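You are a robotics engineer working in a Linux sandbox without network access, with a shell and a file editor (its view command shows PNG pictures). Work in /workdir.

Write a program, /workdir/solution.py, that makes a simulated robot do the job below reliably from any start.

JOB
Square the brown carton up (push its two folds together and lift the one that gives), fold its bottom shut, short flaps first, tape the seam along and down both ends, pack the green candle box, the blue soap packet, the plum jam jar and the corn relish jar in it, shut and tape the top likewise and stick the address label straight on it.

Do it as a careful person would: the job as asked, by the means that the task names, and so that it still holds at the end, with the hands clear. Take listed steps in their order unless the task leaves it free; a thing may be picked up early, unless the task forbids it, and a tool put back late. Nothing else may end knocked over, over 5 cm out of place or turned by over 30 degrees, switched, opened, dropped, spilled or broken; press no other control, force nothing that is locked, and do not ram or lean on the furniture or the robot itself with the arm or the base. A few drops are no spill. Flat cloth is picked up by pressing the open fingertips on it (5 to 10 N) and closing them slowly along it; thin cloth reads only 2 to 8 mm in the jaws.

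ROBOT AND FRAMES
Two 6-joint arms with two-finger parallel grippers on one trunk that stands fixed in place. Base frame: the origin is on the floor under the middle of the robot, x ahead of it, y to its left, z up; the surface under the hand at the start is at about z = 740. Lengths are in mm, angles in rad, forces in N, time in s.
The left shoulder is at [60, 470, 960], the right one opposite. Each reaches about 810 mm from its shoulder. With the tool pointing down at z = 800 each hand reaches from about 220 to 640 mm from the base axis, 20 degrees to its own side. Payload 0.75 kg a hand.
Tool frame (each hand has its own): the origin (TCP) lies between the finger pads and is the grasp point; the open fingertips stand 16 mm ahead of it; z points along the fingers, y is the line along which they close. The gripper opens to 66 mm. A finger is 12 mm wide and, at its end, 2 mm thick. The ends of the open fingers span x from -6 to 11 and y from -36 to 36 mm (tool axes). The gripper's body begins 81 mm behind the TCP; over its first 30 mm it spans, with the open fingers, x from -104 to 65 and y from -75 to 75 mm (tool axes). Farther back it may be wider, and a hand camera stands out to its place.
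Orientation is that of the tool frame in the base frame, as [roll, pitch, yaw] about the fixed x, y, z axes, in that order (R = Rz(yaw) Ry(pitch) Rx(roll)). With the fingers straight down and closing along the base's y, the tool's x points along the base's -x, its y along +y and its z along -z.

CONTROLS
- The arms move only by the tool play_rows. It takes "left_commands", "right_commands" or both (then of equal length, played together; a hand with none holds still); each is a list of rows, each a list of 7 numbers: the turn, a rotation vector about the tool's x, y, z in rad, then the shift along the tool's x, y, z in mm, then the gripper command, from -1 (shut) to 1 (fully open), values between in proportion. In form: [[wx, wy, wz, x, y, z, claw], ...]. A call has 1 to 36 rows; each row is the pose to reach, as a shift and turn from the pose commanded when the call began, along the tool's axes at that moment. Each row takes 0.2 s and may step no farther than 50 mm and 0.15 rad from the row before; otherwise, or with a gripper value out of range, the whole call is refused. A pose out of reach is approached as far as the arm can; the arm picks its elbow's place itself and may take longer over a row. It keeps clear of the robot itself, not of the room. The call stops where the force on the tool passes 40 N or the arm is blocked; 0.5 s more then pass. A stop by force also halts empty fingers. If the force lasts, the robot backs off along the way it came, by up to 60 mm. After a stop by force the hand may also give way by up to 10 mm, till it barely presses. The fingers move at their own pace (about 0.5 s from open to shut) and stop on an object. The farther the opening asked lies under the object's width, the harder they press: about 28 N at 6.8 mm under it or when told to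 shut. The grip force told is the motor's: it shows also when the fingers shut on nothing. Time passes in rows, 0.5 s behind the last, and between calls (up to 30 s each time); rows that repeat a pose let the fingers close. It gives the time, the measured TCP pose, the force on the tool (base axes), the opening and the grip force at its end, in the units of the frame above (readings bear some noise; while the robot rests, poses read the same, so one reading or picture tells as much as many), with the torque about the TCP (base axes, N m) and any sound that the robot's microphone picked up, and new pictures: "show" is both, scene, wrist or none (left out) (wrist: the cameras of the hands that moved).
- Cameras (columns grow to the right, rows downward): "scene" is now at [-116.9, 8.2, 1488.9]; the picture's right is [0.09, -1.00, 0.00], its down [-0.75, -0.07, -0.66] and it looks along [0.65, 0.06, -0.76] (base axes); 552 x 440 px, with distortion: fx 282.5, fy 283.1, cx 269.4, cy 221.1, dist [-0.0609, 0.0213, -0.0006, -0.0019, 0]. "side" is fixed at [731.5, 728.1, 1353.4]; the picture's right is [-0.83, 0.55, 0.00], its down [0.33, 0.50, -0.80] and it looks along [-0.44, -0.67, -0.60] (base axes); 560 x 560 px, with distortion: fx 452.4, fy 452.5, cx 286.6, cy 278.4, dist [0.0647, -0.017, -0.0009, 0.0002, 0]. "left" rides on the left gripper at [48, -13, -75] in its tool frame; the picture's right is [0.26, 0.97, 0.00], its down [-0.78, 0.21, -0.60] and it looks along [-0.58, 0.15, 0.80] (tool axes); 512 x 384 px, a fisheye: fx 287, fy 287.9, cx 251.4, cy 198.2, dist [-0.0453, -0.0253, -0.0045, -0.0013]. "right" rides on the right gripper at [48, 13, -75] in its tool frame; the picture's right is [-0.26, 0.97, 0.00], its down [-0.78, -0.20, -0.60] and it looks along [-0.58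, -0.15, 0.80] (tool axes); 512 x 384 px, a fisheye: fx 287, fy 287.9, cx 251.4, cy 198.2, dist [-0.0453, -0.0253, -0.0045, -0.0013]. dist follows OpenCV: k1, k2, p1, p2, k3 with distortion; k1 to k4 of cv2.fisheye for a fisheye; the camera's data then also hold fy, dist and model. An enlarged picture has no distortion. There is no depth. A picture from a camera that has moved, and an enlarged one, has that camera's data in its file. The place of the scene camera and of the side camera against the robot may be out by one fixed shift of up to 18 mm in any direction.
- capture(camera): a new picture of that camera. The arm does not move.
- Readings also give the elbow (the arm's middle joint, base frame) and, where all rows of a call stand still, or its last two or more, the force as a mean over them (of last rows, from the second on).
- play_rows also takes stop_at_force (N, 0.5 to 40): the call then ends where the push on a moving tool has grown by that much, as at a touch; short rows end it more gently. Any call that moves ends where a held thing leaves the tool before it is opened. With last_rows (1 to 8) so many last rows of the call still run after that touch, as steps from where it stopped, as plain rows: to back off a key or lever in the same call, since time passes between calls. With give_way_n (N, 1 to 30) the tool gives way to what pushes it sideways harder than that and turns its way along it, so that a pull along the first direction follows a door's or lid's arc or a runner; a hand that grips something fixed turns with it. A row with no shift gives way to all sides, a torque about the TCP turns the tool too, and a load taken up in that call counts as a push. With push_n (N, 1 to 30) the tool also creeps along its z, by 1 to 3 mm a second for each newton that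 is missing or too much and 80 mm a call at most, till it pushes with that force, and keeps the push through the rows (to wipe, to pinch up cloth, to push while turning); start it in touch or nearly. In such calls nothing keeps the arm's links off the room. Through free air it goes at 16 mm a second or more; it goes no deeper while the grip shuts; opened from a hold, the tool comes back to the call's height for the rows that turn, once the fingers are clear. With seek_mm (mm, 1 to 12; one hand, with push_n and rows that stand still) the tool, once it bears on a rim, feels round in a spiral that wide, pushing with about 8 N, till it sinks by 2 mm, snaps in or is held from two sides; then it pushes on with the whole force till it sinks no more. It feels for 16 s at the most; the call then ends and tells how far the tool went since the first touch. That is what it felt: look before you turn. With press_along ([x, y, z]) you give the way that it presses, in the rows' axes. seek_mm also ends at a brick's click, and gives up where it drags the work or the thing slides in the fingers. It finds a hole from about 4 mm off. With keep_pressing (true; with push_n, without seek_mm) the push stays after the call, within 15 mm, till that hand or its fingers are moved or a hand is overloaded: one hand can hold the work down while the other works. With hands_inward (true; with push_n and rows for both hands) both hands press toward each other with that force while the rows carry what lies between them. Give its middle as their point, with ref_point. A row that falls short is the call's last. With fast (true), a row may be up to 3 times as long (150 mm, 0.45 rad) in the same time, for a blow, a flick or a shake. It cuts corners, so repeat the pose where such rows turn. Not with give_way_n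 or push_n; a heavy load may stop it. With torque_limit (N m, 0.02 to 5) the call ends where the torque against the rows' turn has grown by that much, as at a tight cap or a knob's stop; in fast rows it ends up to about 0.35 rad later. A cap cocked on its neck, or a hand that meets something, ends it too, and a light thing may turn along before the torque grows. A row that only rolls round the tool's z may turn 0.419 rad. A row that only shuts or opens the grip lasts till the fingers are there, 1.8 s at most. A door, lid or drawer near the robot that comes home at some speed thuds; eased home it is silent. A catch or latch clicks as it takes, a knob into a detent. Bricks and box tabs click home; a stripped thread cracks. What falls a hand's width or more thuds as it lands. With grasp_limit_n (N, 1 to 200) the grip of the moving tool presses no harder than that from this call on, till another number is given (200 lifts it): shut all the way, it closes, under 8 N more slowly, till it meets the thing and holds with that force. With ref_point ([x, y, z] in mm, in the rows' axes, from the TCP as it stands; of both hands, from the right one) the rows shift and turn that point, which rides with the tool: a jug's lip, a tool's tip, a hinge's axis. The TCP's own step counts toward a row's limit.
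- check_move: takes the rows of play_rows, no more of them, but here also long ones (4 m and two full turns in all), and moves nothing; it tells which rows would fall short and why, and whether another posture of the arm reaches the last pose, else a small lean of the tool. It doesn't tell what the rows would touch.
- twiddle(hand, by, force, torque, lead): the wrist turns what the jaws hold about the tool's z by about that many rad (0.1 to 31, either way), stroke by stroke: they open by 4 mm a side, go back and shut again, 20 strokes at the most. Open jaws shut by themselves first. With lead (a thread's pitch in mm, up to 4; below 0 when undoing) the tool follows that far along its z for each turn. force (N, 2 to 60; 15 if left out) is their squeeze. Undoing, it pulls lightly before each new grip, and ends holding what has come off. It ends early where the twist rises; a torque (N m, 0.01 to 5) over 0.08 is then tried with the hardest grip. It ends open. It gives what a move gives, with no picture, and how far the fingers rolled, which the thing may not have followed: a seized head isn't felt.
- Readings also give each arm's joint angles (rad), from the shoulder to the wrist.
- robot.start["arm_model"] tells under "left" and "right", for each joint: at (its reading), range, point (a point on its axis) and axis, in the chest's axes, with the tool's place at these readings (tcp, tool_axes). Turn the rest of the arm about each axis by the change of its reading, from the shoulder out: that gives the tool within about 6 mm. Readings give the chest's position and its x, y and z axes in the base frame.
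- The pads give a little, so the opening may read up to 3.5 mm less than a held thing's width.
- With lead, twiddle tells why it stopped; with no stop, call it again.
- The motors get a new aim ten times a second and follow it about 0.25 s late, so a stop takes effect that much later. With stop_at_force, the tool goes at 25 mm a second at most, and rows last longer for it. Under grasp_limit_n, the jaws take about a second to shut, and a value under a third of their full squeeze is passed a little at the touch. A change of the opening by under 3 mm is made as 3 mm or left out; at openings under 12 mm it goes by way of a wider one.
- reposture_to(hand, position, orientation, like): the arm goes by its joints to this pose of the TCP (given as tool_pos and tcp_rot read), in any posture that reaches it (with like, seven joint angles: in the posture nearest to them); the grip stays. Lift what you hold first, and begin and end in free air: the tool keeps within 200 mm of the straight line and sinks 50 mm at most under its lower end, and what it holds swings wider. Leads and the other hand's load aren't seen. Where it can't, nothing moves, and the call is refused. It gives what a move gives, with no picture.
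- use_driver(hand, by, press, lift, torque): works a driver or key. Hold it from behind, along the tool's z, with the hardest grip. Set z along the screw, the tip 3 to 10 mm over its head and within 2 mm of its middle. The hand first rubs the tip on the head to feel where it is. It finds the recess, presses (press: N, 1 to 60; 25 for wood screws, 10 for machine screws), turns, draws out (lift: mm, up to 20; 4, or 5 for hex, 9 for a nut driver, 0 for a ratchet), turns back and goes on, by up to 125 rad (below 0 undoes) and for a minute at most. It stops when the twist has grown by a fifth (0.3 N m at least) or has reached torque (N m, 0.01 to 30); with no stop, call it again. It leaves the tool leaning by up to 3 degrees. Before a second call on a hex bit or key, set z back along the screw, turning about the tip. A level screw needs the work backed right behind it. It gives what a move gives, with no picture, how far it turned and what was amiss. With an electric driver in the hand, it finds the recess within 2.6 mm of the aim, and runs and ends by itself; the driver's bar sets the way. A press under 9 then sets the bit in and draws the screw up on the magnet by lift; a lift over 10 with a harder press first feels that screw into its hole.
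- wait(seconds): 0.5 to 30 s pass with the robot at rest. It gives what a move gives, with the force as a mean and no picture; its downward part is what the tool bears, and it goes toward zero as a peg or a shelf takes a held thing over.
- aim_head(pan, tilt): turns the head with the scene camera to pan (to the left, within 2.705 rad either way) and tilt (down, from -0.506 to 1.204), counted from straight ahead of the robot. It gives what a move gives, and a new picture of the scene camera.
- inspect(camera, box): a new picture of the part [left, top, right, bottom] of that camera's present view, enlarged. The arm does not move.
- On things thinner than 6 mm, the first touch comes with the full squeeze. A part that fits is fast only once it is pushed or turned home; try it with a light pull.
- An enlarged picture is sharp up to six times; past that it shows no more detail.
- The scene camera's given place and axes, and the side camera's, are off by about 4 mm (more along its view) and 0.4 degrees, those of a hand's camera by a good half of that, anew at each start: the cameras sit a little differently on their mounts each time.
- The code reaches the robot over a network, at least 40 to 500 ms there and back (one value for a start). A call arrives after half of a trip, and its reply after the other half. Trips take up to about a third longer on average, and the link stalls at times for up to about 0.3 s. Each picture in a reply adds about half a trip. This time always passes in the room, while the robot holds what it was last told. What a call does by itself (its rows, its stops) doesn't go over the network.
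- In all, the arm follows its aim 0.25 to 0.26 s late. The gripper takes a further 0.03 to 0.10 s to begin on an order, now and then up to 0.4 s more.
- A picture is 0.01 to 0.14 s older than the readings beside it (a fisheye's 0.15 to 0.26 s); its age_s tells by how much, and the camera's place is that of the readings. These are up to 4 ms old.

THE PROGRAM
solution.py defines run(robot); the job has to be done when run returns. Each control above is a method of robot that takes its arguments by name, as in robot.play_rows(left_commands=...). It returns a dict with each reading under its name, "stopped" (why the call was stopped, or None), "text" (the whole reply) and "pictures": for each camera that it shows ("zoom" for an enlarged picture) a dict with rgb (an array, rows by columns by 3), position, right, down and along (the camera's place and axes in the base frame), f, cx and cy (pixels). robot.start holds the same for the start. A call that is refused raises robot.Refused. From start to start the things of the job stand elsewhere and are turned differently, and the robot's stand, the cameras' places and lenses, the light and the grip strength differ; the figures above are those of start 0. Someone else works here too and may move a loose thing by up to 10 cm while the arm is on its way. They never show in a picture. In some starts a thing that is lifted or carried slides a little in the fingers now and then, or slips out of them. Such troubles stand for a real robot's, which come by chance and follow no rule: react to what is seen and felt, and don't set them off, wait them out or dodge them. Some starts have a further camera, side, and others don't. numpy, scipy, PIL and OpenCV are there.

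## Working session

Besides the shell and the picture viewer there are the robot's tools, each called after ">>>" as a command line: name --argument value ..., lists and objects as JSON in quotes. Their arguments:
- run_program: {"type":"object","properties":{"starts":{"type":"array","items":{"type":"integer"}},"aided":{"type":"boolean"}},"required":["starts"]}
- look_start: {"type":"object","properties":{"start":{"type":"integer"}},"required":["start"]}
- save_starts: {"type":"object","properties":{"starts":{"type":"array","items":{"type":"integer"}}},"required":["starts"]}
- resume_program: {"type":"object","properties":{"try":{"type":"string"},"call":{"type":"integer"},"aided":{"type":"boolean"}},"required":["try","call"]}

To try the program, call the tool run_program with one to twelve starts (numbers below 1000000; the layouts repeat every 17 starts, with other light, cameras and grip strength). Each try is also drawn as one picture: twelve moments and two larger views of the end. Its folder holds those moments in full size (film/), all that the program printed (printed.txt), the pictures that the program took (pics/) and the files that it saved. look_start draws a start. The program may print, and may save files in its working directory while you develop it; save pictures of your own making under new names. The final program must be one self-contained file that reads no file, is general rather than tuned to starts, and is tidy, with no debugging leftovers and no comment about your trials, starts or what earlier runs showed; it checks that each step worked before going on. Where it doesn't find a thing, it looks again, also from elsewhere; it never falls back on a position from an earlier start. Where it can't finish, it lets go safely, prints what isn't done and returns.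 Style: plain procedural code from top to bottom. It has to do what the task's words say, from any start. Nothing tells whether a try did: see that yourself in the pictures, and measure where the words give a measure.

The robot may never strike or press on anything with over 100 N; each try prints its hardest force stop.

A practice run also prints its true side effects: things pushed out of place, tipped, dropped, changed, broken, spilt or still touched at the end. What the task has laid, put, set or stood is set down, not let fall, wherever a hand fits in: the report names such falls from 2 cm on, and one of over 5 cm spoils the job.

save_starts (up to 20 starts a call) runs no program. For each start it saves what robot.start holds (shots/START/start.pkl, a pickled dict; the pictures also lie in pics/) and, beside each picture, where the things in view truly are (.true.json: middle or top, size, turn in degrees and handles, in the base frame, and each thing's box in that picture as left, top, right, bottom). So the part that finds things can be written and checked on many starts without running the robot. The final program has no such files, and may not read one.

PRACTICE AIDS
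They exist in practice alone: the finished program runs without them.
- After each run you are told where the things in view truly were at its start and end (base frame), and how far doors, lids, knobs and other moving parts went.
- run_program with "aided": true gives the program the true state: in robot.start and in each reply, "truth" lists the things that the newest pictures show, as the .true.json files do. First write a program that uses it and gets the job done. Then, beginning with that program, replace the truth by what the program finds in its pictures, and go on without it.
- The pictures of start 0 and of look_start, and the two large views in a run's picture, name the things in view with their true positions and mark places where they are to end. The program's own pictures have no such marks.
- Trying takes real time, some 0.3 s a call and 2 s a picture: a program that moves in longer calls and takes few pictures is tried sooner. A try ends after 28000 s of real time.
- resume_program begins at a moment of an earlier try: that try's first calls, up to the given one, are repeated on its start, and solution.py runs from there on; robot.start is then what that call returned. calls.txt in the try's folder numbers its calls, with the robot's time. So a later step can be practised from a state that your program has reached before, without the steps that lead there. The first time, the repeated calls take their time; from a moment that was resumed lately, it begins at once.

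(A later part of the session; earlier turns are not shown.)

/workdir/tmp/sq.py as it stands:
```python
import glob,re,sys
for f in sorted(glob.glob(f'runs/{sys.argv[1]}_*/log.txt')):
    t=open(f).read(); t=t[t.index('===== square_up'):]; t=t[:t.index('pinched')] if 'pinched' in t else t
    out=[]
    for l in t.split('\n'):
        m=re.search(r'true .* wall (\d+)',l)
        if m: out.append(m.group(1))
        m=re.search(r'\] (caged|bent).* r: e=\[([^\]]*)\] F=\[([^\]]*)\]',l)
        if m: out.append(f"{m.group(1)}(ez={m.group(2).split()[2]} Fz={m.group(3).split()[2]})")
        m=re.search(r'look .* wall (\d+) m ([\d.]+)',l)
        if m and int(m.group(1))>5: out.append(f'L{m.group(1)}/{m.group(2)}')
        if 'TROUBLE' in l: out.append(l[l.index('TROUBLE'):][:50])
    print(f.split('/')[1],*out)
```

>>> run_program --starts '[203,198,128,140,83]' --aided true

```text
start 203: the program ran to its end; ended at 312 s after 184 calls; force stops 0; side effects: none; picture: runs/142_start203/film.png
truly, at the start (base frame, mm): brown carton middle [359.0, 124.0, 742.0], turned -88.0 degrees; green candle box middle [450.0, 439.0, 760.0], turned -88.0 degrees; brown carton inside top [315.0, 122.0, 828.0], turned -88.0 degrees; blue soap packet middle [396.0, 326.0, 755.0], turned 16.0 degrees; plum jam jar middle [299.0, 486.0, 773.0], turned -104.0 degrees; corn relish jar middle [288.0, 373.0, 773.0], turned 111.0 degrees; address label middle [448.0, -246.0, 815.0], turned -77.0 degrees; brown carton back wall middle [365.0, -46.0, 752.0], turned to 178.0 degrees (shut 90.0, open 0.0); brown carton back bottom flap middle [272.0, -49.0, 752.0], turned to 0.0 degrees (shut 90.0, open 0.0); brown carton back top flap middle [459.0, -42.0, 752.0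], turned to 0.0 degrees (shut 90.0, open 0.0); brown carton left wall middle [358.0, 159.0, 749.0], turned to 2.0 degrees (shut 90.0, open 0.0); brown carton front bottom flap middle [266.0, 121.0, 742.0], turned to 0.0 degrees (shut 90.0, open 0.0); brown carton front top flap middle [453.0, 127.0, 742.0], turned to 0.0 degrees (shut 90.0, open 0.0); brown carton left bottom flap middle [268.0, 156.0, 749.0], turned to 0.0 degrees (shut 90.0, open 0.0); brown carton left top flap middle [448.0, 162.0, 749.0], turned to 0.0 degrees (shut 90.0, open 0.0); label feeder middle [474.0, -240.0, 777.0], turned -77.0 degrees
truly, at the end (base frame, mm): brown carton middle [317.0, 81.0, 876.0], turned -146.0 degrees; green candle box middle [450.0, 439.0, 760.0], turned -88.0 degrees; brown carton inside top [366.0, 10.0, 921.0], turned -146.0 degrees; blue soap packet middle [396.0, 326.0, 755.0], turned 16.0 degrees; plum jam jar middle [299.0, 486.0, 773.0], turned -104.0 degrees; corn relish jar middle [288.0, 373.0, 773.0], turned 111.0 degrees; address label middle [448.0, -246.0, 815.0], turned -77.0 degrees; brown carton back bottom flap middle [404.0, -72.0, 970.0], turned to -4.4 degrees (shut 90.0, open 0.0); brown carton right bottom flap middle [259.0, -63.0, 966.0], turned to 0.3 degrees (shut 90.0, open 0.0); brown carton back wall middle [402.0, -70.0, 876.0], turned to 95.1 degrees (shut 90.0, open 0.0); brown carton front bottom flap middle [317.0, 81.0, 970.0], turned to -0.1 degrees (shut 90.0, open 0.0); brown carton left bottom flap middle [460.0, 75.0, 966.0], turned to -0.0 degrees (shut 90.0, open 0.0); brown carton right wall middle [259.0, -63.0, 876.0], turned to 84.9 degrees (shut 90.0, open 0.0); brown carton left wall middle [460.0, 75.0,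 876.0], turned to 84.9 degrees (shut 90.0, open 0.0); brown carton back top flap middle [402.0, -70.0, 783.0], turned to -0.5 degrees (shut 90.0, open 0.0); brown carton right top flap middle [260.0, -62.0, 787.0], turned to 1.3 degrees (shut 90.0, open 0.0)
truly, parts that move: brown carton back wall turns from 90 (shut) to 0 (open) degrees: 178 at the start, 45 to 178 on the way, 95.1 at the end; brown carton back bottom flap turns from 90 (shut) to 0 (open) degrees: 0 at the start, -19.1 to 0.1 on the way, -4.4 at the end; brown carton back top flap turns from 90 (shut) to 0 (open) degrees: 0 at the start, -0.5 to 0 on the way, -0.5 at the end; brown carton left wall turns from 90 (shut) to 0 (open) degrees: 2 at the start, 2 to 135 on the way, 84.9 at the end; brown carton front bottom flap turns from 90 (shut) to 0 (open) degrees: 0 at the start, -0.1 to 2.3 on the way, -0.1 at the end; brown carton front top flap turns from 90 (shut) to 0 (open) degrees: 0 at the start, 0 to 0.5 on the way, 0.3 at the end; brown carton left bottom flap turns from 90 (shut) to 0 (open) degrees: 0 at the start, 0 to 0 on the way, -0 at the end; brown carton left top flap turns from 90 (shut) to 0 (open) degrees: 0 at the start, 0 to 0 on the way, 0 at the end
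open_carton: the carton did not open
done 309.0

start 198: the program ran to its end; ended at 343 s after 199 calls; force stops 0; side effects: none; picture: runs/142_start198/film.png
truly, at the start (base frame, mm): brown carton middle [322.0, 52.0, 742.0], turned -80.0 degrees; green candle box middle [359.0, 437.0, 760.0], turned -92.0 degrees; brown carton inside top [278.0, 45.0, 828.0], turned -80.0 degrees; blue soap packet middle [363.0, 340.0, 755.0], turned -1.0 degrees; plum jam jar middle [282.0, 440.0, 773.0], turned -179.0 degrees; corn relish jar middle [273.0, 312.0, 773.0], turned -25.0 degrees; address label middle [407.0, -308.0, 815.0], turned -123.0 degrees; brown carton left wall middle [316.0, 87.0, 749.0], turned to 2.0 degrees (shut 90.0, open 0.0); brown carton left bottom flap middle [227.0, 72.0, 749.0], turned to 0.0 degrees (shut 90.0, open 0.0); brown carton front bottom flap middle [229.0, 37.0, 742.0], turned to 0.0 degrees (shut 90.0, open 0.0); brown carton back wall middle [351.0, -115.0, 752.0], turned to 178.0 degrees (shut 90.0, open 0.0); brown carton left top flap middle [405.0, 102.0, 749.0], turned to 0.0 degrees (shut 90.0, open 0.0); brown carton back bottom flap middle [258.0, -131.0, 752.0], turned to 0.0 degrees (shut 90.0, open 0.0); brown carton front top flap middle [414.0, 68.0, 742.0], turned to 0.0 degrees (shut 90.0, open 0.0); brown carton back top flap middle [443.0, -99.0, 752.0], turned to 0.0 degrees (shut 90.0, open 0.0); red tape gun middle [517.0, 445.0, 769.0], turned -100.0 degrees
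truly, at the end (base frame, mm): brown carton middle [321.0, 68.0, 876.0], turned -146.0 degrees; green candle box middle [359.0, 437.0, 760.0], turned -92.0 degrees; brown carton inside top [370.0, -3.0, 921.0], turned -146.0 degrees; blue soap packet middle [363.0, 340.0, 755.0], turned -1.0 degrees; plum jam jar middle [282.0, 440.0, 773.0], turned -179.0 degrees; corn relish jar middle [273.0, 312.0, 773.0], turned -25.0 degrees; address label middle [407.0, -308.0, 815.0], turned -123.0 degrees; brown carton back bottom flap middle [409.0, -82.0, 970.0], turned to -1.3 degrees (shut 90.0, open 0.0); brown carton right bottom flap middle [264.0, -75.0, 966.0], turned to -0.0 degrees (shut 90.0, open 0.0); brown carton back wall middle [409.0, -81.0, 876.0], turned to 94.0 degrees (shut 90.0, open 0.0); brown carton left bottom flap middle [465.0, 62.0, 966.0], turned to 0.0 degrees (shut 90.0, open 0.0); brown carton front bottom flap middle [321.0, 68.0, 970.0], turned to 0.2 degrees (shut 90.0, open 0.0); brown carton right wall middle [264.0, -75.0, 876.0], turned to 86.0 degrees (shut 90.0, open 0.0); brown carton left wall middle [465.0, 62.0, 876.0], turned to 86.0 degrees (shut 90.0, open 0.0); brown carton back top flap middle [409.0, -82.0, 783.0], turned to -0.7 degrees (shut 90.0, open 0.0); brown carton right top flap middle [264.0, -75.0, 787.0], turned to -0.5 degrees (shut 90.0, open 0.0)
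truly, parts that move: brown carton left wall turns from 90 (shut) to 0 (open) degrees: 2 at the start, 2 to 135 on the way, 86 at the end; brown carton left bottom flap turns from 90 (shut) to 0 (open) degrees: 0 at the start, 0 to 0 on the way, 0 at the end; brown carton front bottom flap turns from 90 (shut) to 0 (open) degrees: 0 at the start, 0 to 0.2 on the way, 0.2 at the end; brown carton back wall turns from 90 (shut) to 0 (open) degrees: 178 at the start, 45 to 178 on the way, 94 at the end; brown carton left top flap turns from 90 (shut) to 0 (open) degrees: 0 at the start, 0 to 1 on the way, 1 at the end; brown carton back bottom flap turns from 90 (shut) to 0 (open) degrees: 0 at the start, -13.5 to 0.1 on the way, -1.3 at the end; brown carton front top flap turns from 90 (shut) to 0 (open) degrees: 0 at the start, 0 to 0.4 on the way, 0.3 at the end; brown carton back top flap turns from 90 (shut) to 0 (open) degrees: 0 at the start, -0.8 to 0 on the way, -0.7 at the end
open_carton: the carton did not open
done 339.2

start 128: the program ran to its end; ended at 474 s after 286 calls; force stops 0; side effects: none; picture: runs/142_start128/film.png
truly, at the start (base frame, mm): brown carton middle [466.0, -82.0, 742.0], turned -109.0 degrees; green candle box middle [473.0, 333.0, 760.0], turned -102.0 degrees; brown carton inside top [424.0, -68.0, 828.0], turned -109.0 degrees; blue soap packet middle [472.0, 110.0, 755.0], turned -12.0 degrees; plum jam jar middle [369.0, 322.0, 773.0], turned -14.0 degrees; corn relish jar middle [360.0, 135.0, 773.0], turned 38.0 degrees; address label middle [574.0, -412.0, 815.0], turned -79.0 degrees; brown carton back bottom flap middle [322.0, -213.0, 752.0], turned to 0.0 degrees (shut 90.0, open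 0.0); brown carton front bottom flap middle [377.0, -52.0, 742.0], turned to 0.0 degrees (shut 90.0, open 0.0); brown carton back wall middle [411.0, -243.0, 752.0], turned to 178.0 degrees (shut 90.0, open 0.0); brown carton left bottom flap middle [392.0, -20.0, 749.0], turned to 0.0 degrees (shut 90.0, open 0.0); brown carton left wall middle [477.0, -49.0, 749.0], turned to 2.0 degrees (shut 90.0, open 0.0); brown carton back top flap middle [500.0, -273.0, 752.0], turned to 0.0 degrees (shut 90.0, open 0.0); brown carton front top flap middle [555.0, -112.0, 742.0], turned to 0.0 degrees (shut 90.0, open 0.0); brown carton left top flap middle [562.0, -78.0, 749.0], turned to 0.0 degrees (shut 90.0, open 0.0); red tape gun middle [631.0, 281.0, 769.0], turned -76.0 degrees
truly, at the end (base frame, mm): brown carton middle [331.0, 82.0, 876.0], turned -145.0 degrees; green candle box middle [473.0, 333.0, 760.0], turned -102.0 degrees; brown carton inside top [381.0, 11.0, 921.0], turned -145.0 degrees; blue soap packet middle [390.0, 424.0, 755.0], turned -12.0 degrees; plum jam jar middle [369.0, 322.0, 773.0], turned -14.0 degrees; corn relish jar middle [509.0, 225.0, 773.0], turned 39.0 degrees; address label middle [574.0, -412.0, 815.0], turned -79.0 degrees; brown carton back bottom flap middle [424.0, -66.0, 970.0], turned to -1.2 degrees (shut 90.0, open 0.0); brown carton right bottom flap middle [278.0, -62.0, 966.0], turned to 0.2 degrees (shut 90.0, open 0.0); brown carton back wall middle [423.0, -66.0, 876.0], turned to 93.4 degrees (shut 90.0, open 0.0); brown carton front bottom flap middle [332.0, 81.0, 970.0], turned to 1.1 degrees (shut 90.0, open 0.0); brown carton left bottom flap middle [476.0, 78.0, 966.0], turned to 1.1 degrees (shut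 90.0, open 0.0); brown carton right wall middle [278.0, -62.0, 876.0], turned to 86.6 degrees (shut 90.0, open 0.0); brown carton left wall middle [477.0, 78.0, 876.0], turned to 86.6 degrees (shut 90.0, open 0.0); brown carton back top flap middle [424.0, -66.0, 783.0], turned to -1.1 degrees (shut 90.0, open 0.0); brown carton right top flap middle [277.0, -63.0, 787.0], turned to -1.2 degrees (shut 90.0, open 0.0)
truly, parts that move: brown carton back bottom flap turns from 90 (shut) to 0 (open) degrees: 0 at the start, -13.3 to 0.1 on the way, -1.2 at the end; brown carton front bottom flap turns from 90 (shut) to 0 (open) degrees: 0 at the start, 0 to 1.3 on the way, 1.1 at the end; brown carton back wall turns from 90 (shut) to 0 (open) degrees: 178 at the start, 45 to 178 on the way, 93.4 at the end; brown carton left bottom flap turns from 90 (shut) to 0 (open) degrees: 0 at the start, -0.2 to 4.4 on the way, 1.1 at the end; brown carton left wall turns from 90 (shut) to 0 (open) degrees: 2 at the start, 2 to 135 on the way, 86.6 at the end; brown carton back top flap turns from 90 (shut) to 0 (open) degrees: 0 at the start, -1.3 to 0 on the way, -1.1 at the end; brown carton front top flap turns from 90 (shut) to 0 (open) degrees: 0 at the start, 0 to 0.4 on the way, 0.3 at the end; brown carton left top flap turns from 90 (shut) to 0 (open) degrees: 0 at the start, 0 to 0 on the way, 0 at the end
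open_carton: the carton did not open
open_carton: the carton did not open
done 470.7

start 140: the program ran to its end; ended at 531 s after 383 calls; force stops 2, the hardest at 46 N; side effects: none; picture: runs/142_start140/film.png
truly, at the start (base frame, mm): brown carton middle [339.0, 39.0, 742.0], turned -77.0 degrees; green candle box middle [309.0, 364.0, 760.0], turned -99.0 degrees; brown carton inside top [296.0, 29.0, 828.0], turned -77.0 degrees; blue soap packet middle [314.0, 245.0, 755.0], turned 4.0 degrees; plum jam jar middle [228.0, 348.0, 773.0], turned 45.0 degrees; corn relish jar middle [223.0, 235.0, 773.0], turned -61.0 degrees; address label middle [408.0, -361.0, 815.0], turned -88.0 degrees; brown carton back wall middle [378.0, -127.0, 752.0], turned to 178.0 degrees (shut 90.0, open 0.0); brown carton back bottom flap middle [286.0, -148.0, 752.0], turned to 0.0 degrees (shut 90.0, open 0.0); brown carton back top flap middle [469.0, -105.0, 752.0], turned to 0.0 degrees (shut 90.0, open 0.0); brown carton left wall middle [331.0, 73.0, 749.0], turned to 2.0 degrees (shut 90.0, open 0.0); brown carton front bottom flap middle [248.0, 17.0, 742.0], turned to 0.0 degrees (shut 90.0, open 0.0); brown carton front top flap middle [431.0, 60.0, 742.0], turned to 0.0 degrees (shut 90.0, open 0.0); brown carton left bottom flap middle [244.0, 53.0, 749.0], turned to 0.0 degrees (shut 90.0, open 0.0); brown carton left top flap middle [419.0, 93.0, 749.0], turned to 0.0 degrees (shut 90.0, open 0.0); red tape gun middle [451.0, 422.0, 769.0], turned -97.0 degrees
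truly, at the end (base frame, mm): brown carton middle [409.0, -72.0, 742.0], turned -88.0 degrees; green candle box middle [309.0, 364.0, 760.0], turned -99.0 degrees; brown carton inside top [364.0, -74.0, 828.0], turned -88.0 degrees; blue soap packet middle [259.0, 482.0, 755.0], turned 4.0 degrees; plum jam jar middle [228.0, 348.0, 773.0], turned 45.0 degrees; corn relish jar middle [223.0, 235.0, 773.0], turned -61.0 degrees; address label middle [410.0, -416.0, 815.0], turned -89.0 degrees; label feeder middle [436.0, -415.0, 777.0], turned -89.0 degrees; red tape gun middle [451.0, 422.0, 769.0], turned -97.0 degrees; brown carton right bottom flap middle [327.0, -277.0, 768.0], turned to -0.0 degrees (shut 90.0, open 0.0); brown carton back bottom flap middle [322.0, -238.0, 798.0], turned to 0.0 degrees (shut 90.0, open 0.0); brown carton back wall middle [415.0, -234.0, 798.0], turned to 162.0 degrees (shut 90.0, open 0.0)
truly, parts that move: brown carton back wall turns from 90 (shut) to 0 (open) degrees: 178 at the start, 89.6 to 178 on the way, 162 at the end; brown carton back bottom flap turns from 90 (shut) to 0 (open) degrees: 0 at the start, 0 to 0 on the way, 0 at the end; brown carton back top flap turns from 90 (shut) to 0 (open) degrees: 0 at the start, -0.1 to 0 on the way, -0.1 at the end; brown carton left wall turns from 90 (shut) to 0 (open) degrees: 2 at the start, 2 to 90.4 on the way, 18 at the end; brown carton front bottom flap turns from 90 (shut) to 0 (open) degrees: 0 at the start, 0 to 0.6 on the way, 0.6 at the end; brown carton front top flap turns from 90 (shut) to 0 (open) degrees: 0 at the start, 0 to 1.2 on the way, 0.3 at the end; brown carton left bottom flap turns from 90 (shut) to 0 (open) degrees: 0 at the start, 0 to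 0 on the way, 0 at the end; brown carton left top flap turns from 90 (shut) to 0 (open) degrees: 0 at the start, 0 to 0 on the way, 0 at the end
open_carton: the carton did not open
open_carton: the carton did not open
open_carton: the carton did not open
open_carton: the carton did not open
open_carton: stopped in row 2 (right hand): the force on the tool passed its limit at 46 N (the readings are from after the stop); the commanded pose is now the measured one
open_carton: stopped in row 3 (right hand): the force on the tool passed its limit at 42 N (the readings are from after the stop); the commanded pose is now the measured one
TROUBLE in open_carton given up []

start 83: the program ran to its end; ended at 337 s after 215 calls; force stops 0; side effects: none; picture: runs/142_start83/film.png
truly, at the start (base frame, mm): brown carton middle [345.0, 48.0, 742.0], turned -75.0 degrees; green candle box middle [300.0, 455.0, 760.0], turned -8.0 degrees; brown carton inside top [302.0, 36.0, 828.0], turned -75.0 degrees; blue soap packet middle [450.0, 298.0, 755.0], turned -113.0 degrees; plum jam jar middle [313.0, 335.0, 773.0], turned -75.0 degrees; corn relish jar middle [274.0, 252.0, 773.0], turned -113.0 degrees; address label middle [401.0, -343.0, 815.0], turned -126.0 degrees; brown carton back wall middle [389.0, -116.0, 752.0], turned to 178.0 degrees (shut 90.0, open 0.0); brown carton left wall middle [336.0, 81.0, 749.0], turned to 2.0 degrees (shut 90.0, open 0.0); brown carton front bottom flap middle [254.0, 23.0, 742.0], turned to 0.0 degrees (shut 90.0, open 0.0); brown carton back bottom flap middle [299.0, -141.0, 752.0], turned to 0.0 degrees (shut 90.0, open 0.0); brown carton left bottom flap middle [249.0, 58.0, 749.0], turned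 to 0.0 degrees (shut 90.0, open 0.0); brown carton front top flap middle [435.0, 72.0, 742.0], turned to 0.0 degrees (shut 90.0, open 0.0); brown carton back top flap middle [480.0, -92.0, 752.0], turned to 0.0 degrees (shut 90.0, open 0.0); brown carton left top flap middle [422.0, 105.0, 749.0], turned to 0.0 degrees (shut 90.0, open 0.0); brown carton right top flap middle [485.0, -127.0, 745.0], turned to -0.0 degrees (shut 90.0, open 0.0)
truly, at the end (base frame, mm): brown carton middle [302.0, 70.0, 876.0], turned -146.0 degrees; green candle box middle [300.0, 455.0, 760.0], turned -8.0 degrees; brown carton inside top [350.0, -2.0, 921.0], turned -146.0 degrees; blue soap packet middle [450.0, 298.0, 755.0], turned -113.0 degrees; plum jam jar middle [410.0, 411.0, 773.0], turned -75.0 degrees; corn relish jar middle [274.0, 252.0, 773.0], turned -113.0 degrees; address label middle [401.0, -343.0, 815.0], turned -126.0 degrees; brown carton back bottom flap middle [398.0, -76.0, 970.0], turned to -1.2 degrees (shut 90.0, open 0.0); brown carton right bottom flap middle [249.0, -70.0, 966.0], turned to 0.9 degrees (shut 90.0, open 0.0); brown carton back wall middle [397.0, -75.0, 876.0], turned to 90.7 degrees (shut 90.0, open 0.0); brown carton left bottom flap middle [450.0, 66.0, 966.0], turned to 0.0 degrees (shut 90.0, open 0.0); brown carton front bottom flap middle [302.0, 69.0, 970.0], turned to 0.7 degrees (shut 90.0, open 0.0); brown carton right wall middle [249.0, -71.0, 876.0], turned to 89.3 degrees (shut 90.0, open 0.0); brown carton left wall middle [450.0, 66.0, 876.0], turned to 89.3 degrees (shut 90.0, open 0.0); brown carton back top flap middle [397.0, -75.0, 783.0], turned to 0.1 degrees (shut 90.0, open 0.0); brown carton right top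 flap middle [248.0, -71.0, 787.0], turned to -0.5 degrees (shut 90.0, open 0.0)
truly, parts that move: brown carton back wall turns from 90 (shut) to 0 (open) degrees: 178 at the start, 45 to 178 on the way, 90.7 at the end; brown carton left wall turns from 90 (shut) to 0 (open) degrees: 2 at the start, 2 to 135 on the way, 89.3 at the end; brown carton front bottom flap turns from 90 (shut) to 0 (open) degrees: 0 at the start, 0 to 0.9 on the way, 0.7 at the end; brown carton back bottom flap turns from 90 (shut) to 0 (open) degrees: 0 at the start, -13.5 to 0.1 on the way, -1.2 at the end; brown carton left bottom flap turns from 90 (shut) to 0 (open) degrees: 0 at the start, 0 to 0.1 on the way, 0 at the end; brown carton front top flap turns from 90 (shut) to 0 (open) degrees: 0 at the start, 0 to 0.8 on the way, 0.7 at the end; brown carton back top flap turns from 90 (shut) to 0 (open) degrees: 0 at the start, 0 to 0.1 on the way, 0.1 at the end; brown carton left top flap turns from 90 (shut) to 0 (open) degrees: 0 at the start, 0 to 1.2 on the way, 1.2 at the end
open_carton: the carton did not open
done 333.6
```

```bash
cd /workdir && export OMP_NUM_THREADS=1 && python3 tmp/sq.py 142; grep -h "square_up left option [0-9]*/[0-9][0-9]" runs/142_*/log.txt | cut -c1-110
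```

```text
142_start128 29 35 bent(ez=-28.8 Fz=-0.) 32 bent(ez=-29.7 Fz=2.) 23 L24/0.94 TROUBLE the carton did not open open_carton:1440 g L24/0.92 L24/0.93 24 24 caged(ez=-31.8 Fz=0.) 24 bent(ez=-31.9 Fz=1.) 24 bent(ez=-32.9 Fz=1.) 23 L24/0.92 TROUBLE the carton did not open open_carton:1440 g L24/0.94 L24/0.94 88 92 caged(ez=5.4 Fz=15.) 94 bent(ez=5.3 Fz=11.) 113 bent(ez=-6.6 Fz=11.) 135 L116/0.80 L116/0.77 L128/0.71 L123/0.74 L123/0.73
142_start140 30 32 bent(ez=-31.9 Fz=0.) 31 bent(ez=-33.1 Fz=1.) 22 L22/0.91 TROUBLE the carton did not open open_carton:1440 g L21/0.91 L22/0.91 22 22 caged(ez=-27.3 Fz=-0.) 22 bent(ez=-27.8 Fz=1.) 22 bent(ez=-28.2 Fz=0.) 22 L21/0.93 TROUBLE the carton did not open open_carton:1440 g L21/0.93 L21/0.87 21 21 caged(ez=-30.1 Fz=1.) 21 bent(ez=-31.7 Fz=-0.) 21 bent(ez=-32.4 Fz=1.) 21 L21/0.90 TROUBLE the carton did not open open_carton:1440 g L21/0.94 L21/0.92 21 21 caged(ez=-25.1 Fz=1.) 21 bent(ez=-25.5 Fz=0.) 18 bent(ez=-24.8 Fz=1.) 18 L18/0.94 TROUBLE the carton did not open open_carton:1440 g L17/0.95 L18/0.94 TROUBLE stopped in row 2 (right hand): the force o L17/0.96 L18/0.95 TROUBLE stopped in row 3 (right hand): the force o TROUBLE given up
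142_start198 31 29 bent(ez=-41.1 Fz=-0.) 28 bent(ez=-43.1 Fz=1.) 20 L20/0.94 TROUBLE the carton did not open open_carton:1440 g L20/0.94 L20/0.94 85 89 caged(ez=10.8 Fz=14.) 93 bent(ez=11.2 Fz=12.) 111 bent(ez=-2. Fz=10.) 135 L115/0.90 L115/0.94 L122/0.94 L122/0.92
142_start203 31 43 bent(ez=-33.6 Fz=0.) 31 bent(ez=-34.9 Fz=0.) 22 L22/0.94 TROUBLE the carton did not open open_carton:1440 g L22/0.95 L22/0.88 88 92 caged(ez=6.8 Fz=16.) 93 bent(ez=6.1 Fz=12.) 113 bent(ez=-6.3 Fz=11.) 135 L112/0.83 L112/0.78 L112/0.76 L112/0.64
142_start83 30 36 bent(ez=-34.6 Fz=-1.) 30 bent(ez=-35.5 Fz=0.) 21 L21/0.95 TROUBLE the carton did not open open_carton:1440 g L21/0.92 L21/0.90 88 92 caged(ez=7.6 Fz=16.) 94 bent(ez=-27.3 Fz=3.) 135 bent(ez=-3.9 Fz=12.) 135 L116/0.79 L116/0.71 L123/0.87 L123/0.76
[86 176.5]    square_up left option 40/81 margin 0.17 q4 0.70 elbow 0.82 {}
[160 272.9]    square_up left option 47/81 margin 0.28 q4 0.36 elbow 1.09 {'red tape gun': 15}
[160 272.9]    square_up left option 47/81 margin 0.28 q4 0.36 elbow 1.09 {'red tape gun': 15}
[225 361.3]    square_up left option 13/81 margin 0.30 q4 0.38 elbow 1.16 {}
[225 361.3]    square_up left option 13/81 margin 0.30 q4 0.38 elbow 1.16 {}
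[86 156.6]    square_up left option 1/81 margin 0.57 q4 0.37 elbow 1.70 {}
[157 237.4]    square_up left option 27/54 margin 0.46 q4 0.34 elbow 1.43 {}
[157 237.4]    square_up left option 27/54 margin 0.46 q4 0.34 elbow 1.43 {}
[221 311.7]    square_up left option 1/81 margin 0.54 q4 0.42 elbow 1.54 {'red tape gun': 15}
[221 311.7]    square_up left option 1/81 margin 0.54 q4 0.42 elbow 1.54 {'red tape gun': 15}
[284 387.3]    square_up left option 3/81 margin 0.40 q4 0.52 elbow 1.28 {}
[284 387.3]    square_up left option 3/81 margin 0.40 q4 0.52 elbow 1.28 {}
[347 462.9]    square_up left option 0/81 margin 0.44 q4 0.51 elbow 1.33 {}
[347 462.9]    square_up left option 0/81 margin 0.44 q4 0.51 elbow 1.33 {}
[369 498.0]    square_up left option 0/81 margin 0.44 q4 0.51 elbow 1.33 {}
[369 498.0]    square_up left option 0/81 margin 0.44 q4 0.51 elbow 1.33 {}
[71 140.9]    square_up left option 0/54 margin 0.63 q4 0.41 elbow 1.82 {'blue soap packet': 15, 'corn relish 
[146 240.9]    square_up left option 2/54 margin 0.59 q4 0.39 elbow 1.70 {}
[146 240.9]    square_up left option 2/54 margin 0.59 q4 0.39 elbow 1.70 {}
[51 107.0]    square_up left option 19/54 margin 0.59 q4 0.54 elbow 1.73 {}
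[125 210.3]    square_up left option 22/54 margin 0.53 q4 0.48 elbow 1.60 {'corn relish jar': 12}
[125 210.3]    square_up left option 22/54 margin 0.53 q4 0.48 elbow 1.60 {'corn relish jar': 12}
[76 147.1]    square_up left option 29/81 margin 0.50 q4 0.49 elbow 1.53 {'corn relish jar': 15}
[149 236.7]    square_up left option 1/54 margin 0.59 q4 0.41 elbow 1.64 {}
[149 236.7]    square_up left option 1/54 margin 0.59 q4 0.41 elbow 1.64 {}
```

```bash
cd /workdir; ls; wc -l *.py | tail -40; cat exp.py
```

```text
core.py
dev.py
dry.py
dry_more.py
exp.py
fallback_101.py
fallback_120.py
fallback_124.py
fallback_132.py
final.py
final_137.py
final_solution.py
lib2.py
look1.py
mk.py
model.py
old
pics
runs
shots
sight.py
solution.py
stages.txt
start0
tmp
vis.py
work1.py
work2.py
work3.py
work4.py
work5.py
   571 core.py
   123 dev.py
    68 dry.py
     0 dry_more.py
     9 exp.py
  2281 fallback_101.py
  2499 fallback_120.py
  2499 fallback_124.py
  2511 fallback_132.py
    37 final.py
  2517 final_137.py
  2517 final_solution.py
   324 lib2.py
   265 look1.py
    17 mk.py
    58 model.py
   254 sight.py
  2689 solution.py
    26 vis.py
   472 work1.py
   340 work2.py
   296 work3.py
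   152 work4.py
   147 work5.py
 20672 total
def finish(): LINK['robot'].aim_head(pan=2.0, tilt=0)
_sbw = step_behind_wall; ONCE = [1]
def step_behind_wall(holding, behind):
    if ONCE:
        ONCE.pop(); ARM['right']['force'] = 0 * Z
        move('right', shifted(holding, 30 * Z), step=8, bend=4); jaws('right', OPEN); peek()
        ARM['right']['force'] = -8 * Z
        return move('right', *behind, step=8, bend=4)
    _sbw(holding, behind)
```

```bash
cd /workdir; grep -n "^def " work1.py; python3 tmp/sq.py 142
```

```text
8:def left_fold(wall, share):
15:def left_fold_keys(walls, share, swing, tilt, offset):
26:def right_fold_keys(walls, share, offset, flip):
52:def fold_path(hand, walls, way):
60:def fold_ways():
74:def press_folds(force):
79:def span():
83:def leave_folds():
90:def free_carton():
118:def lift_fold(ways, walls, height):
154:def catch_fold(ways, walls):
166:def step_behind_wall(holding, behind):
180:def square_up():
213:def upper_wall():
220:def carrying_keys(slant, offset, delay, flip):
240:def stand_up():
284:def open_carton():
298:def front_wall():
304:def draw_into_place(middle, yaw):
325:def release_flap():
330:def taping_place():
341:def turn_for_taping():
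352:def squaring_keys(lean):
370:def creasing_keys(end, first, roll, flip):
385:def finish_crease(hand, keys, done):
395:def crease(hand, end, first):
401:def fold_bottom_short_flaps():
430:def long_flap_keys(side, a, first, R):
435:def front_flap_options(first):
440:def back_flap_keys(first):
448:def hold_seam(keys):
462:def hold_taped_seam():
468:def fold_long_flaps():
142_start128 29 35 bent(ez=-28.8 Fz=-0.) 32 bent(ez=-29.7 Fz=2.) 23 L24/0.94 TROUBLE the carton did not open open_carton:1440 g L24/0.92 L24/0.93 24 24 caged(ez=-31.8 Fz=0.) 24 bent(ez=-31.9 Fz=1.) 24 bent(ez=-32.9 Fz=1.) 23 L24/0.92 TROUBLE the carton did not open open_carton:1440 g L24/0.94 L24/0.94 88 92 caged(ez=5.4 Fz=15.) 94 bent(ez=5.3 Fz=11.) 113 bent(ez=-6.6 Fz=11.) 135 L116/0.80 L116/0.77 L128/0.71 L123/0.74 L123/0.73
142_start140 30 32 bent(ez=-31.9 Fz=0.) 31 bent(ez=-33.1 Fz=1.) 22 L22/0.91 TROUBLE the carton did not open open_carton:1440 g L21/0.91 L22/0.91 22 22 caged(ez=-27.3 Fz=-0.) 22 bent(ez=-27.8 Fz=1.) 22 bent(ez=-28.2 Fz=0.) 22 L21/0.93 TROUBLE the carton did not open open_carton:1440 g L21/0.93 L21/0.87 21 21 caged(ez=-30.1 Fz=1.) 21 bent(ez=-31.7 Fz=-0.) 21 bent(ez=-32.4 Fz=1.) 21 L21/0.90 TROUBLE the carton did not open open_carton:1440 g L21/0.94 L21/0.92 21 21 caged(ez=-25.1 Fz=1.) 21 bent(ez=-25.5 Fz=0.) 18 bent(ez=-24.8 Fz=1.) 18 L18/0.94 TROUBLE the carton did not open open_carton:1440 g L17/0.95 L18/0.94 TROUBLE stopped in row 2 (right hand): the force o L17/0.96 L18/0.95 TROUBLE stopped in row 3 (right hand): the force o TROUBLE given up
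142_start198 31 29 bent(ez=-41.1 Fz=-0.) 28 bent(ez=-43.1 Fz=1.) 20 L20/0.94 TROUBLE the carton did not open open_carton:1440 g L20/0.94 L20/0.94 85 89 caged(ez=10.8 Fz=14.) 93 bent(ez=11.2 Fz=12.) 111 bent(ez=-2. Fz=10.) 135 L115/0.90 L115/0.94 L122/0.94 L122/0.92
142_start203 31 43 bent(ez=-33.6 Fz=0.) 31 bent(ez=-34.9 Fz=0.) 22 L22/0.94 TROUBLE the carton did not open open_carton:1440 g L22/0.95 L22/0.88 88 92 caged(ez=6.8 Fz=16.) 93 bent(ez=6.1 Fz=12.) 113 bent(ez=-6.3 Fz=11.) 135 L112/0.83 L112/0.78 L112/0.76 L112/0.64
142_start83 30 36 bent(ez=-34.6 Fz=-1.) 30 bent(ez=-35.5 Fz=0.) 21 L21/0.95 TROUBLE the carton did not open open_carton:1440 g L21/0.92 L21/0.90 88 92 caged(ez=7.6 Fz=16.) 94 bent(ez=-27.3 Fz=3.) 135 bent(ez=-3.9 Fz=12.) 135 L116/0.79 L116/0.71 L123/0.87 L123/0.76
```

```bash
cd /workdir; sed -n 1,300p work1.py
```

```text
# ------------------------------------------------- squaring and standing up

STATION_YAW = 35.0


def left_fold(wall, share):
    """Where the left fold is; once the carton is half open, it comes that share of the way to the right one."""
    box = WORLD['box']
    come = share * SHORT * np.diff(np.interp([box['wall'], wall], [48, 88], [0, 1]))[0]
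    return box['middle'] + ((LONG + SHORT * cosd(box['wall'])) / 2 - come) * box['u']


def left_fold_keys(walls, share, swing, tilt, offset):
    """The edge of the shut left fingertips is at the left fold, which stays on the table."""
    u, n = box_axes()
    keys = []
    for wall in walls:
        point = left_fold(wall, share) + u + offset * n + np.interp(wall, [40, 52, 88], [5, 8.5, 11]) * Z
        R = turn(u, -tilt) @ turn(Z, swing) @ leaning(-u, max(19, wall - 56))
        keys.append((point - R @ [11, 0, 16], R, 0))
    return keys


def right_fold_keys(walls, share, offset, flip):
    """The outer right fingertip sits in the groove of the right fold and leads it along its arc.

    From square on, the inner fingertip presses on top and the outer one lies behind the wall.
    """
    u, n = box_axes()

    def key(wall, radius, inward, up, lean, opening, finger):
        along = inward - LONG - 1 - radius * cosd(wall)
        point = left_fold(wall, share) + along * u + offset * n + (4.5 + radius * sind(wall) + up) * Z
        return tips_at(point, axes(u * sind(lean) - Z * cosd(lean), flip * u), opening, finger * flip)

    keys = []
    for wall in walls:
        if wall <= 88:
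            keys.append(key(wall, SHORT - np.interp(wall, [30, 80], [0, 6]), 0, 0,
                            np.interp(wall, [20, 60], [15, 12]), 54, -1))
        elif wall == 89:
            keys.append(key(88, SHORT, 45, -3, -6, 44, 1))
        elif wall == 91:
            keys.append(key(88, SHORT, 57, -3, 25, OPEN, 1))
        else:
            keys.append(key(wall, SHORT, 55 - 28 * np.tan(np.radians(wall - 90)), -3, 25, OPEN, 1))
    return keys


def fold_path(hand, walls, way):
    """From above the table beside the fold, then along its arc."""
    keys = (left_fold_keys if hand == 'left' else right_fold_keys)(np.maximum(walls, WORLD['box']['wall']), *way)
    out = 12 * SIDE[hand] * box_axes()[0]
    return [shifted(keys[0], out + 50 * Z), shifted(keys[0], out + 8 * Z), *keys,
            shifted(keys[-1], out + 10 * Z), shifted(keys[-1], 2 * out + 45 * Z)]


def fold_ways():
    """How each hand is best turned to its fold, and how the two share the way."""
    def best(hand, ways, walls):
        return ways[choose(hand, [fold_path(hand, walls, way) for way in ways])[0]]

    walls = [2, 8, 30, 60, 88, 89, 91, 128]
    shares = (0.8, 0.4, 0) if WORLD['box']['wall'] < 8 else (0, 0.4, 0.8)  # one that has sunk back has come its way
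    offset = best('right', [(0.4, offset, flip) for offset in (0, 20, -20, 35) for flip in (1, -1)], walls)[1]
    left = best('left', [(share, swing, tilt, across) for swing in (0, -20, 20) for tilt in (0, 20, 35)
                         for share in shares for across in (0, 35, -25) if abs(across - offset) < 50],
                [2, 30, 55, 70, 88])
    return {'left': left, 'right': best('right', [(left[0], offset, flip) for flip in (1, -1)], walls)}


def press_folds(force):
    for hand in HANDS:
        ARM[hand]['force'] = -force * SIDE[hand] * WORLD['box']['u']


def span():
    return np.linalg.norm(pose('left')[0] - pose('right')[0])


def leave_folds():
    u = WORLD['box']['u']
    ease(*HANDS)
    play({h: [shifted(aim(h), 14 * SIDE[h] * u + up * Z) for up in (4, 50)] for h in HANDS}, step=12)
    look_at_carton()


def free_carton():
    """Two fingertips slide the flat carton out from under the robot's stand and away from the feeder."""
    def options():
        keys = [tips_at(WORLD['box']['middle'] - a * u + 10 * Z, leaning(heading(yaw), 0, flip), 50)
                for a in (70, 110, 30) for yaw in (50, 90, 10) for flip in (-1, 1)]
        return [[shifted(k, 50 * Z), shifted(k, 9 * Z), k, shifted(k, way), shifted(k, way + 50 * Z)] for k in keys]

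    for _ in range(4):
        u, n = box_axes()
        ahead = 205 - WORLD['box']['middle'][0] + (LONG + SHORT) / 2 * abs(u[0]) + (HIGH / 2 + FLAP) * abs(n[0])
        low = [shifted(key, -10 * Z) for key in fold_path('right', [2, 8, 30], fold_ways()['right'])]
        aside = 18 - room_along('right', low, 'feeder')
        if max(ahead, aside) < 10:
            return
        way = (ahead > 0) * (ahead + 10) * X + (aside > 0) * (aside + 20) * u
        log('   option: drag', way)
        keys = approach({'right': options}, look_at_carton)['right']
        move('right', keys[1], step=20)
        feel({'right': -Z}, 30)
        bear('right', 11)
        nudge('right', way, step=7)
        note('dragged')
        ease('right')
        move('right', keys[-1])
        set_box(middle=WORLD['box']['middle'] + way)
        look_at_carton()


def lift_fold(ways, walls, height):
    """The left fingertips stand on the table; the right one pushes the carton against them and lifts.

    If the carton opens, this returns each hand's keys for the angles in walls, put right by what was felt.
    """
    keys = approach({h: lambda h=h: [fold_path(h, walls[h], ways[h])] for h in HANDS}, look_at_carton)
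    u = WORLD['box']['u']
    play({h: k[1:2] for h, k in keys.items()}, step=20)
    if not feel({h: -Z for h in HANDS}, 39):
        raise Trouble('the hands do not feel the table')
    level = pose('right')[0][2] + height
    log('touch', *[(pose(h)[0] - keys[h][2][0])[2].round(1) for h in HANDS])
    if (pose('right')[0] - keys['right'][2][0])[2] > -1:
        WORLD['blocks']['feeder'][1][:] += 10
        raise Trouble('the right hand has met something above the table')
    for along in (0, 7, 7):
        nudge('right', along * u + np.clip(level - pose('right')[0][2], -2, 2 if along else height) * Z, step=5)
    if not feel({'right': u}, 36):
        return None
    for force in (10, 20):
        press_folds(force)
        play({h: [aim(h)] for h in HANDS})
    note(f"squeezed at {pose('right')[0][2] - level + height:.1f}")
    keys = {h: [shifted(key, aim(h)[0] - k[2][0]) for key in k[2:]] for h, k in keys.items()}
    before = span()
    move('right', *keys['right'][1:3], step=8)
    press_folds(13)
    play({'left': [aim('left')], 'right': keys['right'][3:7]}, step=12)
    note(f'lifted {span() - before:.1f}'); peek()
    if -26 < span() - before < -6 and lag('left', Z) > -5 and (push('right', u) > 4 or DRY):
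        return keys
    ease(*HANDS)
    play({'left': [aim('left')], 'right': keys['right'][5::-1]}, step=12)
    return None


def catch_fold(ways, walls):
    """Take both folds of a carton that has sunk back half way."""
    keys = approach({h: lambda h=h: [fold_path(h, walls[h], ways[h])] for h in HANDS}, look_at_carton)
    play({h: k[1:2] for h, k in keys.items()}, step=20)
    feel({'left': -Z}, 39)
    keys['left'] = [shifted(key, (pose('left')[0] - keys['left'][2][0] + 4) * Z) for key in keys['left']]
    play({h: k[2:3] for h, k in keys.items()}, step=6)
    press_folds(8)
    play({h: k[2:9] for h, k in keys.items()}, step=12)
    return {h: k[2:] for h, k in keys.items()}


def step_behind_wall(holding, behind):
    """The inner right fingertip holds the upper wall while the outer one steps over the edge."""
    ARM['right']['force'] = -8 * Z
    for _ in range(3):
        move('right', holding, step=8, bend=4)
        bear('right', 14); peek()
        jaws('right', OPEN); peek()
        move('right', *behind, step=8, bend=4)
        note('caged'); peek()
        if lag('right', -Z) < 22:
            return
    raise Trouble('the fingertip is not behind the wall')


def square_up():
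    """Push the folds together and lift the right one; bend the walls past square to set them."""
    rise = [2, *range(8, 89, 4)]
    walls = {'left': rise, 'right': [*rise, 89, 91, *range(92, 129, 4), *range(124, 99, -4)]}
    for height in (9, 10.5, 7.5, 12, 6, 9):
        ways = fold_ways()
        keys = lift_fold(ways, walls, height) if WORLD['box']['wall'] < 8 else catch_fold(ways, walls)
        if keys:
            break
        leave_folds()
    else:
        raise Trouble('no fold gives')
    square, u = len(rise), WORLD['box']['u']
    for force, first, last in ((10, 7, 12), (6, 12, 17), (3, 17, square)):
        press_folds(force)
        play({h: k[first:last] for h, k in keys.items()}, step=14)
        note('arc')
    step_behind_wall(keys['right'][square], keys['right'][square + 1:square + 3])
    set_box(middle=left_fold(88, ways['left'][0]) - (LONG / 2 - 12 + SHORT / 2 * cosd(112)) * u, wall=112)
    ease('left')
    move('left', *keys['left'][-2:])
    park('left')
    bear('right', 13)
    for first in (square + 4, square + 8):
        move('right', *keys['right'][first:first + 4], step=12)
        bear('right', 12)
        note('bent'); peek()
    move('right', *keys['right'][square + 12:-2], step=12)
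    look_at_carton(walls=(0, -20, 20, -45, -70))
    if WORLD['box']['wall'] < 80:
        raise Trouble('the carton did not open')


def upper_wall():
    """The middle of the lying carton's upper wall."""
    box = WORLD['box']
    return (box['middle'] - SHORT / 2 * cosd(box['wall']) * box['u']
            + (SHORT * sind(box['wall']) + 1.5 * CARD) * Z)


def carrying_keys(slant, offset, delay, flip):
    """Pinch the upper bottom flap, then carry the carton, bottom up, to the station."""
    u, n = box_axes()
    start, goal = upper_wall(), WORLD['station']

    def key(wall, M, bent, opening):
        flap, normal = M @ [0, cosd(bent), sind(bent)], M @ [0, -sind(bent), cosd(bent)]
        point = wall + M @ [offset, HIGH / 2, 0] + (FLAP - 17) * flap
        return point, axes(M[:, 0] * sind(slant) - flap * cosd(slant), flip * normal), opening

    lying = np.c_[u, n, Z]
    pinch = key(start, lying, 22, OPEN)
    keys = [shifted(pinch, -55 * pinch[1][:, 2] - 20 * Z), shifted(pinch, -10 * Z), shifted(pinch, 0, 0)]
    for t, height in ((0, 125), (0.05, 175), (0.15, 190), (0.3, 200), (0.5, 200), (0.75, 190), (1, 170), (1, 132)):
        M = turn(Z, (STATION_YAW - yaw_of(u)) * t**delay) @ turn(u, 90 * t) @ lying
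        middle = (start + (goal - start) * t) * [1, 1, 0] + (TABLE + height) * Z
        keys.append(key(middle + M @ [-20 * t, 0, SHORT / 2], M, np.interp(t, [0.5, 1], [22, 3]), 0))
    return keys + [shifted(keys[-1], 0, OPEN), shifted(keys[-1], -55 * keys[-1][1][:, 2], OPEN)]


def stand_up():
    """The left hand keeps the carton open while the right one takes it and stands it up."""
    def holding(along):
        keys = [tips_at(upper_wall() + along * WORLD['box']['u'], slanting(azimuth, lean, flip), 0)
                for azimuth in (180, 210, 240) for lean in (25, 40) for flip in (1, -1)]
        return [[shifted(k, 45 * Z), shifted(k, -3 * Z), shifted(k, 60 * Z)] for k in keys]

    over_base = np.clip(100 + SHORT * cosd(WORLD['box']['wall']), 0, 55)  # pressed beyond its base, it may tip
    along = next((a for a in np.arange(over_base, 100, 15) if rate('left', holding(a))[0] > 20), 100)
    held = approach({'left': lambda: holding(along)}, look_at_carton, ('carton',))['left']
    ARM['left']['force'] = -5 * Z
    move('left', held[1], step=12)
    note('left holds')
    ease('right')
    nudge('right', 45 * Z - 15 * WORLD['box']['u'], step=12)
    look_at_carton(walls=(0, -25, -60))
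    if WORLD['box']['wall'] > 125:
        nudge('left', SHORT * (sind(122) - sind(WORLD['box']['wall'])) * Z, step=6)
        look_at_carton(walls=(0, -25, -60))
    if WORLD['box']['wall'] < 75:
        raise Trouble('the carton fell shut again')
    turned = max(0, yaw_of(WORLD['box']['u']) - 97)
    ways = [(slant - turned, offset, delay, flip) for slant in (35, 45, 25) for offset in (0, -35)
            for delay in (1, 0.5, 2) for flip in (1, -1)]
    keys = approach({'right': lambda: [carrying_keys(*way) for way in ways]}, look_at_carton)['right']
    move('right', keys[1], step=15)
    move('right', keys[2], keys[2], keys[2], step=5)
    note('pinched')
    if not 1 < gap('right') < 7:
        raise Trouble('the flap is not between the fingers')
    ease('left')
    move('left', held[2], step=20)
    park('left')
    WORLD['doubts'].append({'state': 'standing', 'middle': WORLD['station'], 'u': heading(STATION_YAW), 'wall': 82})
    move('right', *keys[3:-3], step=22)
    if gap('right') < 1:
        raise Trouble('the carton slipped out of the fingers')
    move('right', keys[-3], step=8); peek(); note('down')
    jaws('right', OPEN)
    move('right', keys[-1], step=15)
    set_box(**WORLD['doubts'][-1])
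    look_at_carton(walls=(0, -15, 12))


def open_carton():
    if WORLD['box']['state'] == 'lying':
        WORLD['doubts'] = [{'state': 'lying', 'u': WORLD['box']['u'], 'wall': wall} for wall in (2.2, 25, 45, 85, 115)]
        clear_goods()
        if WORLD['box']['wall'] < 8:
            free_carton()
            clear_goods()
        if WORLD['box']['wall'] < 84:
            square_up()
        stand_up()


# --------------------------------------------------------- folding the flaps

def front_wall():
    """The middle of the front wall's upper crease, also while the carton is askew."""
    wall = WORLD['box']['wall']
```

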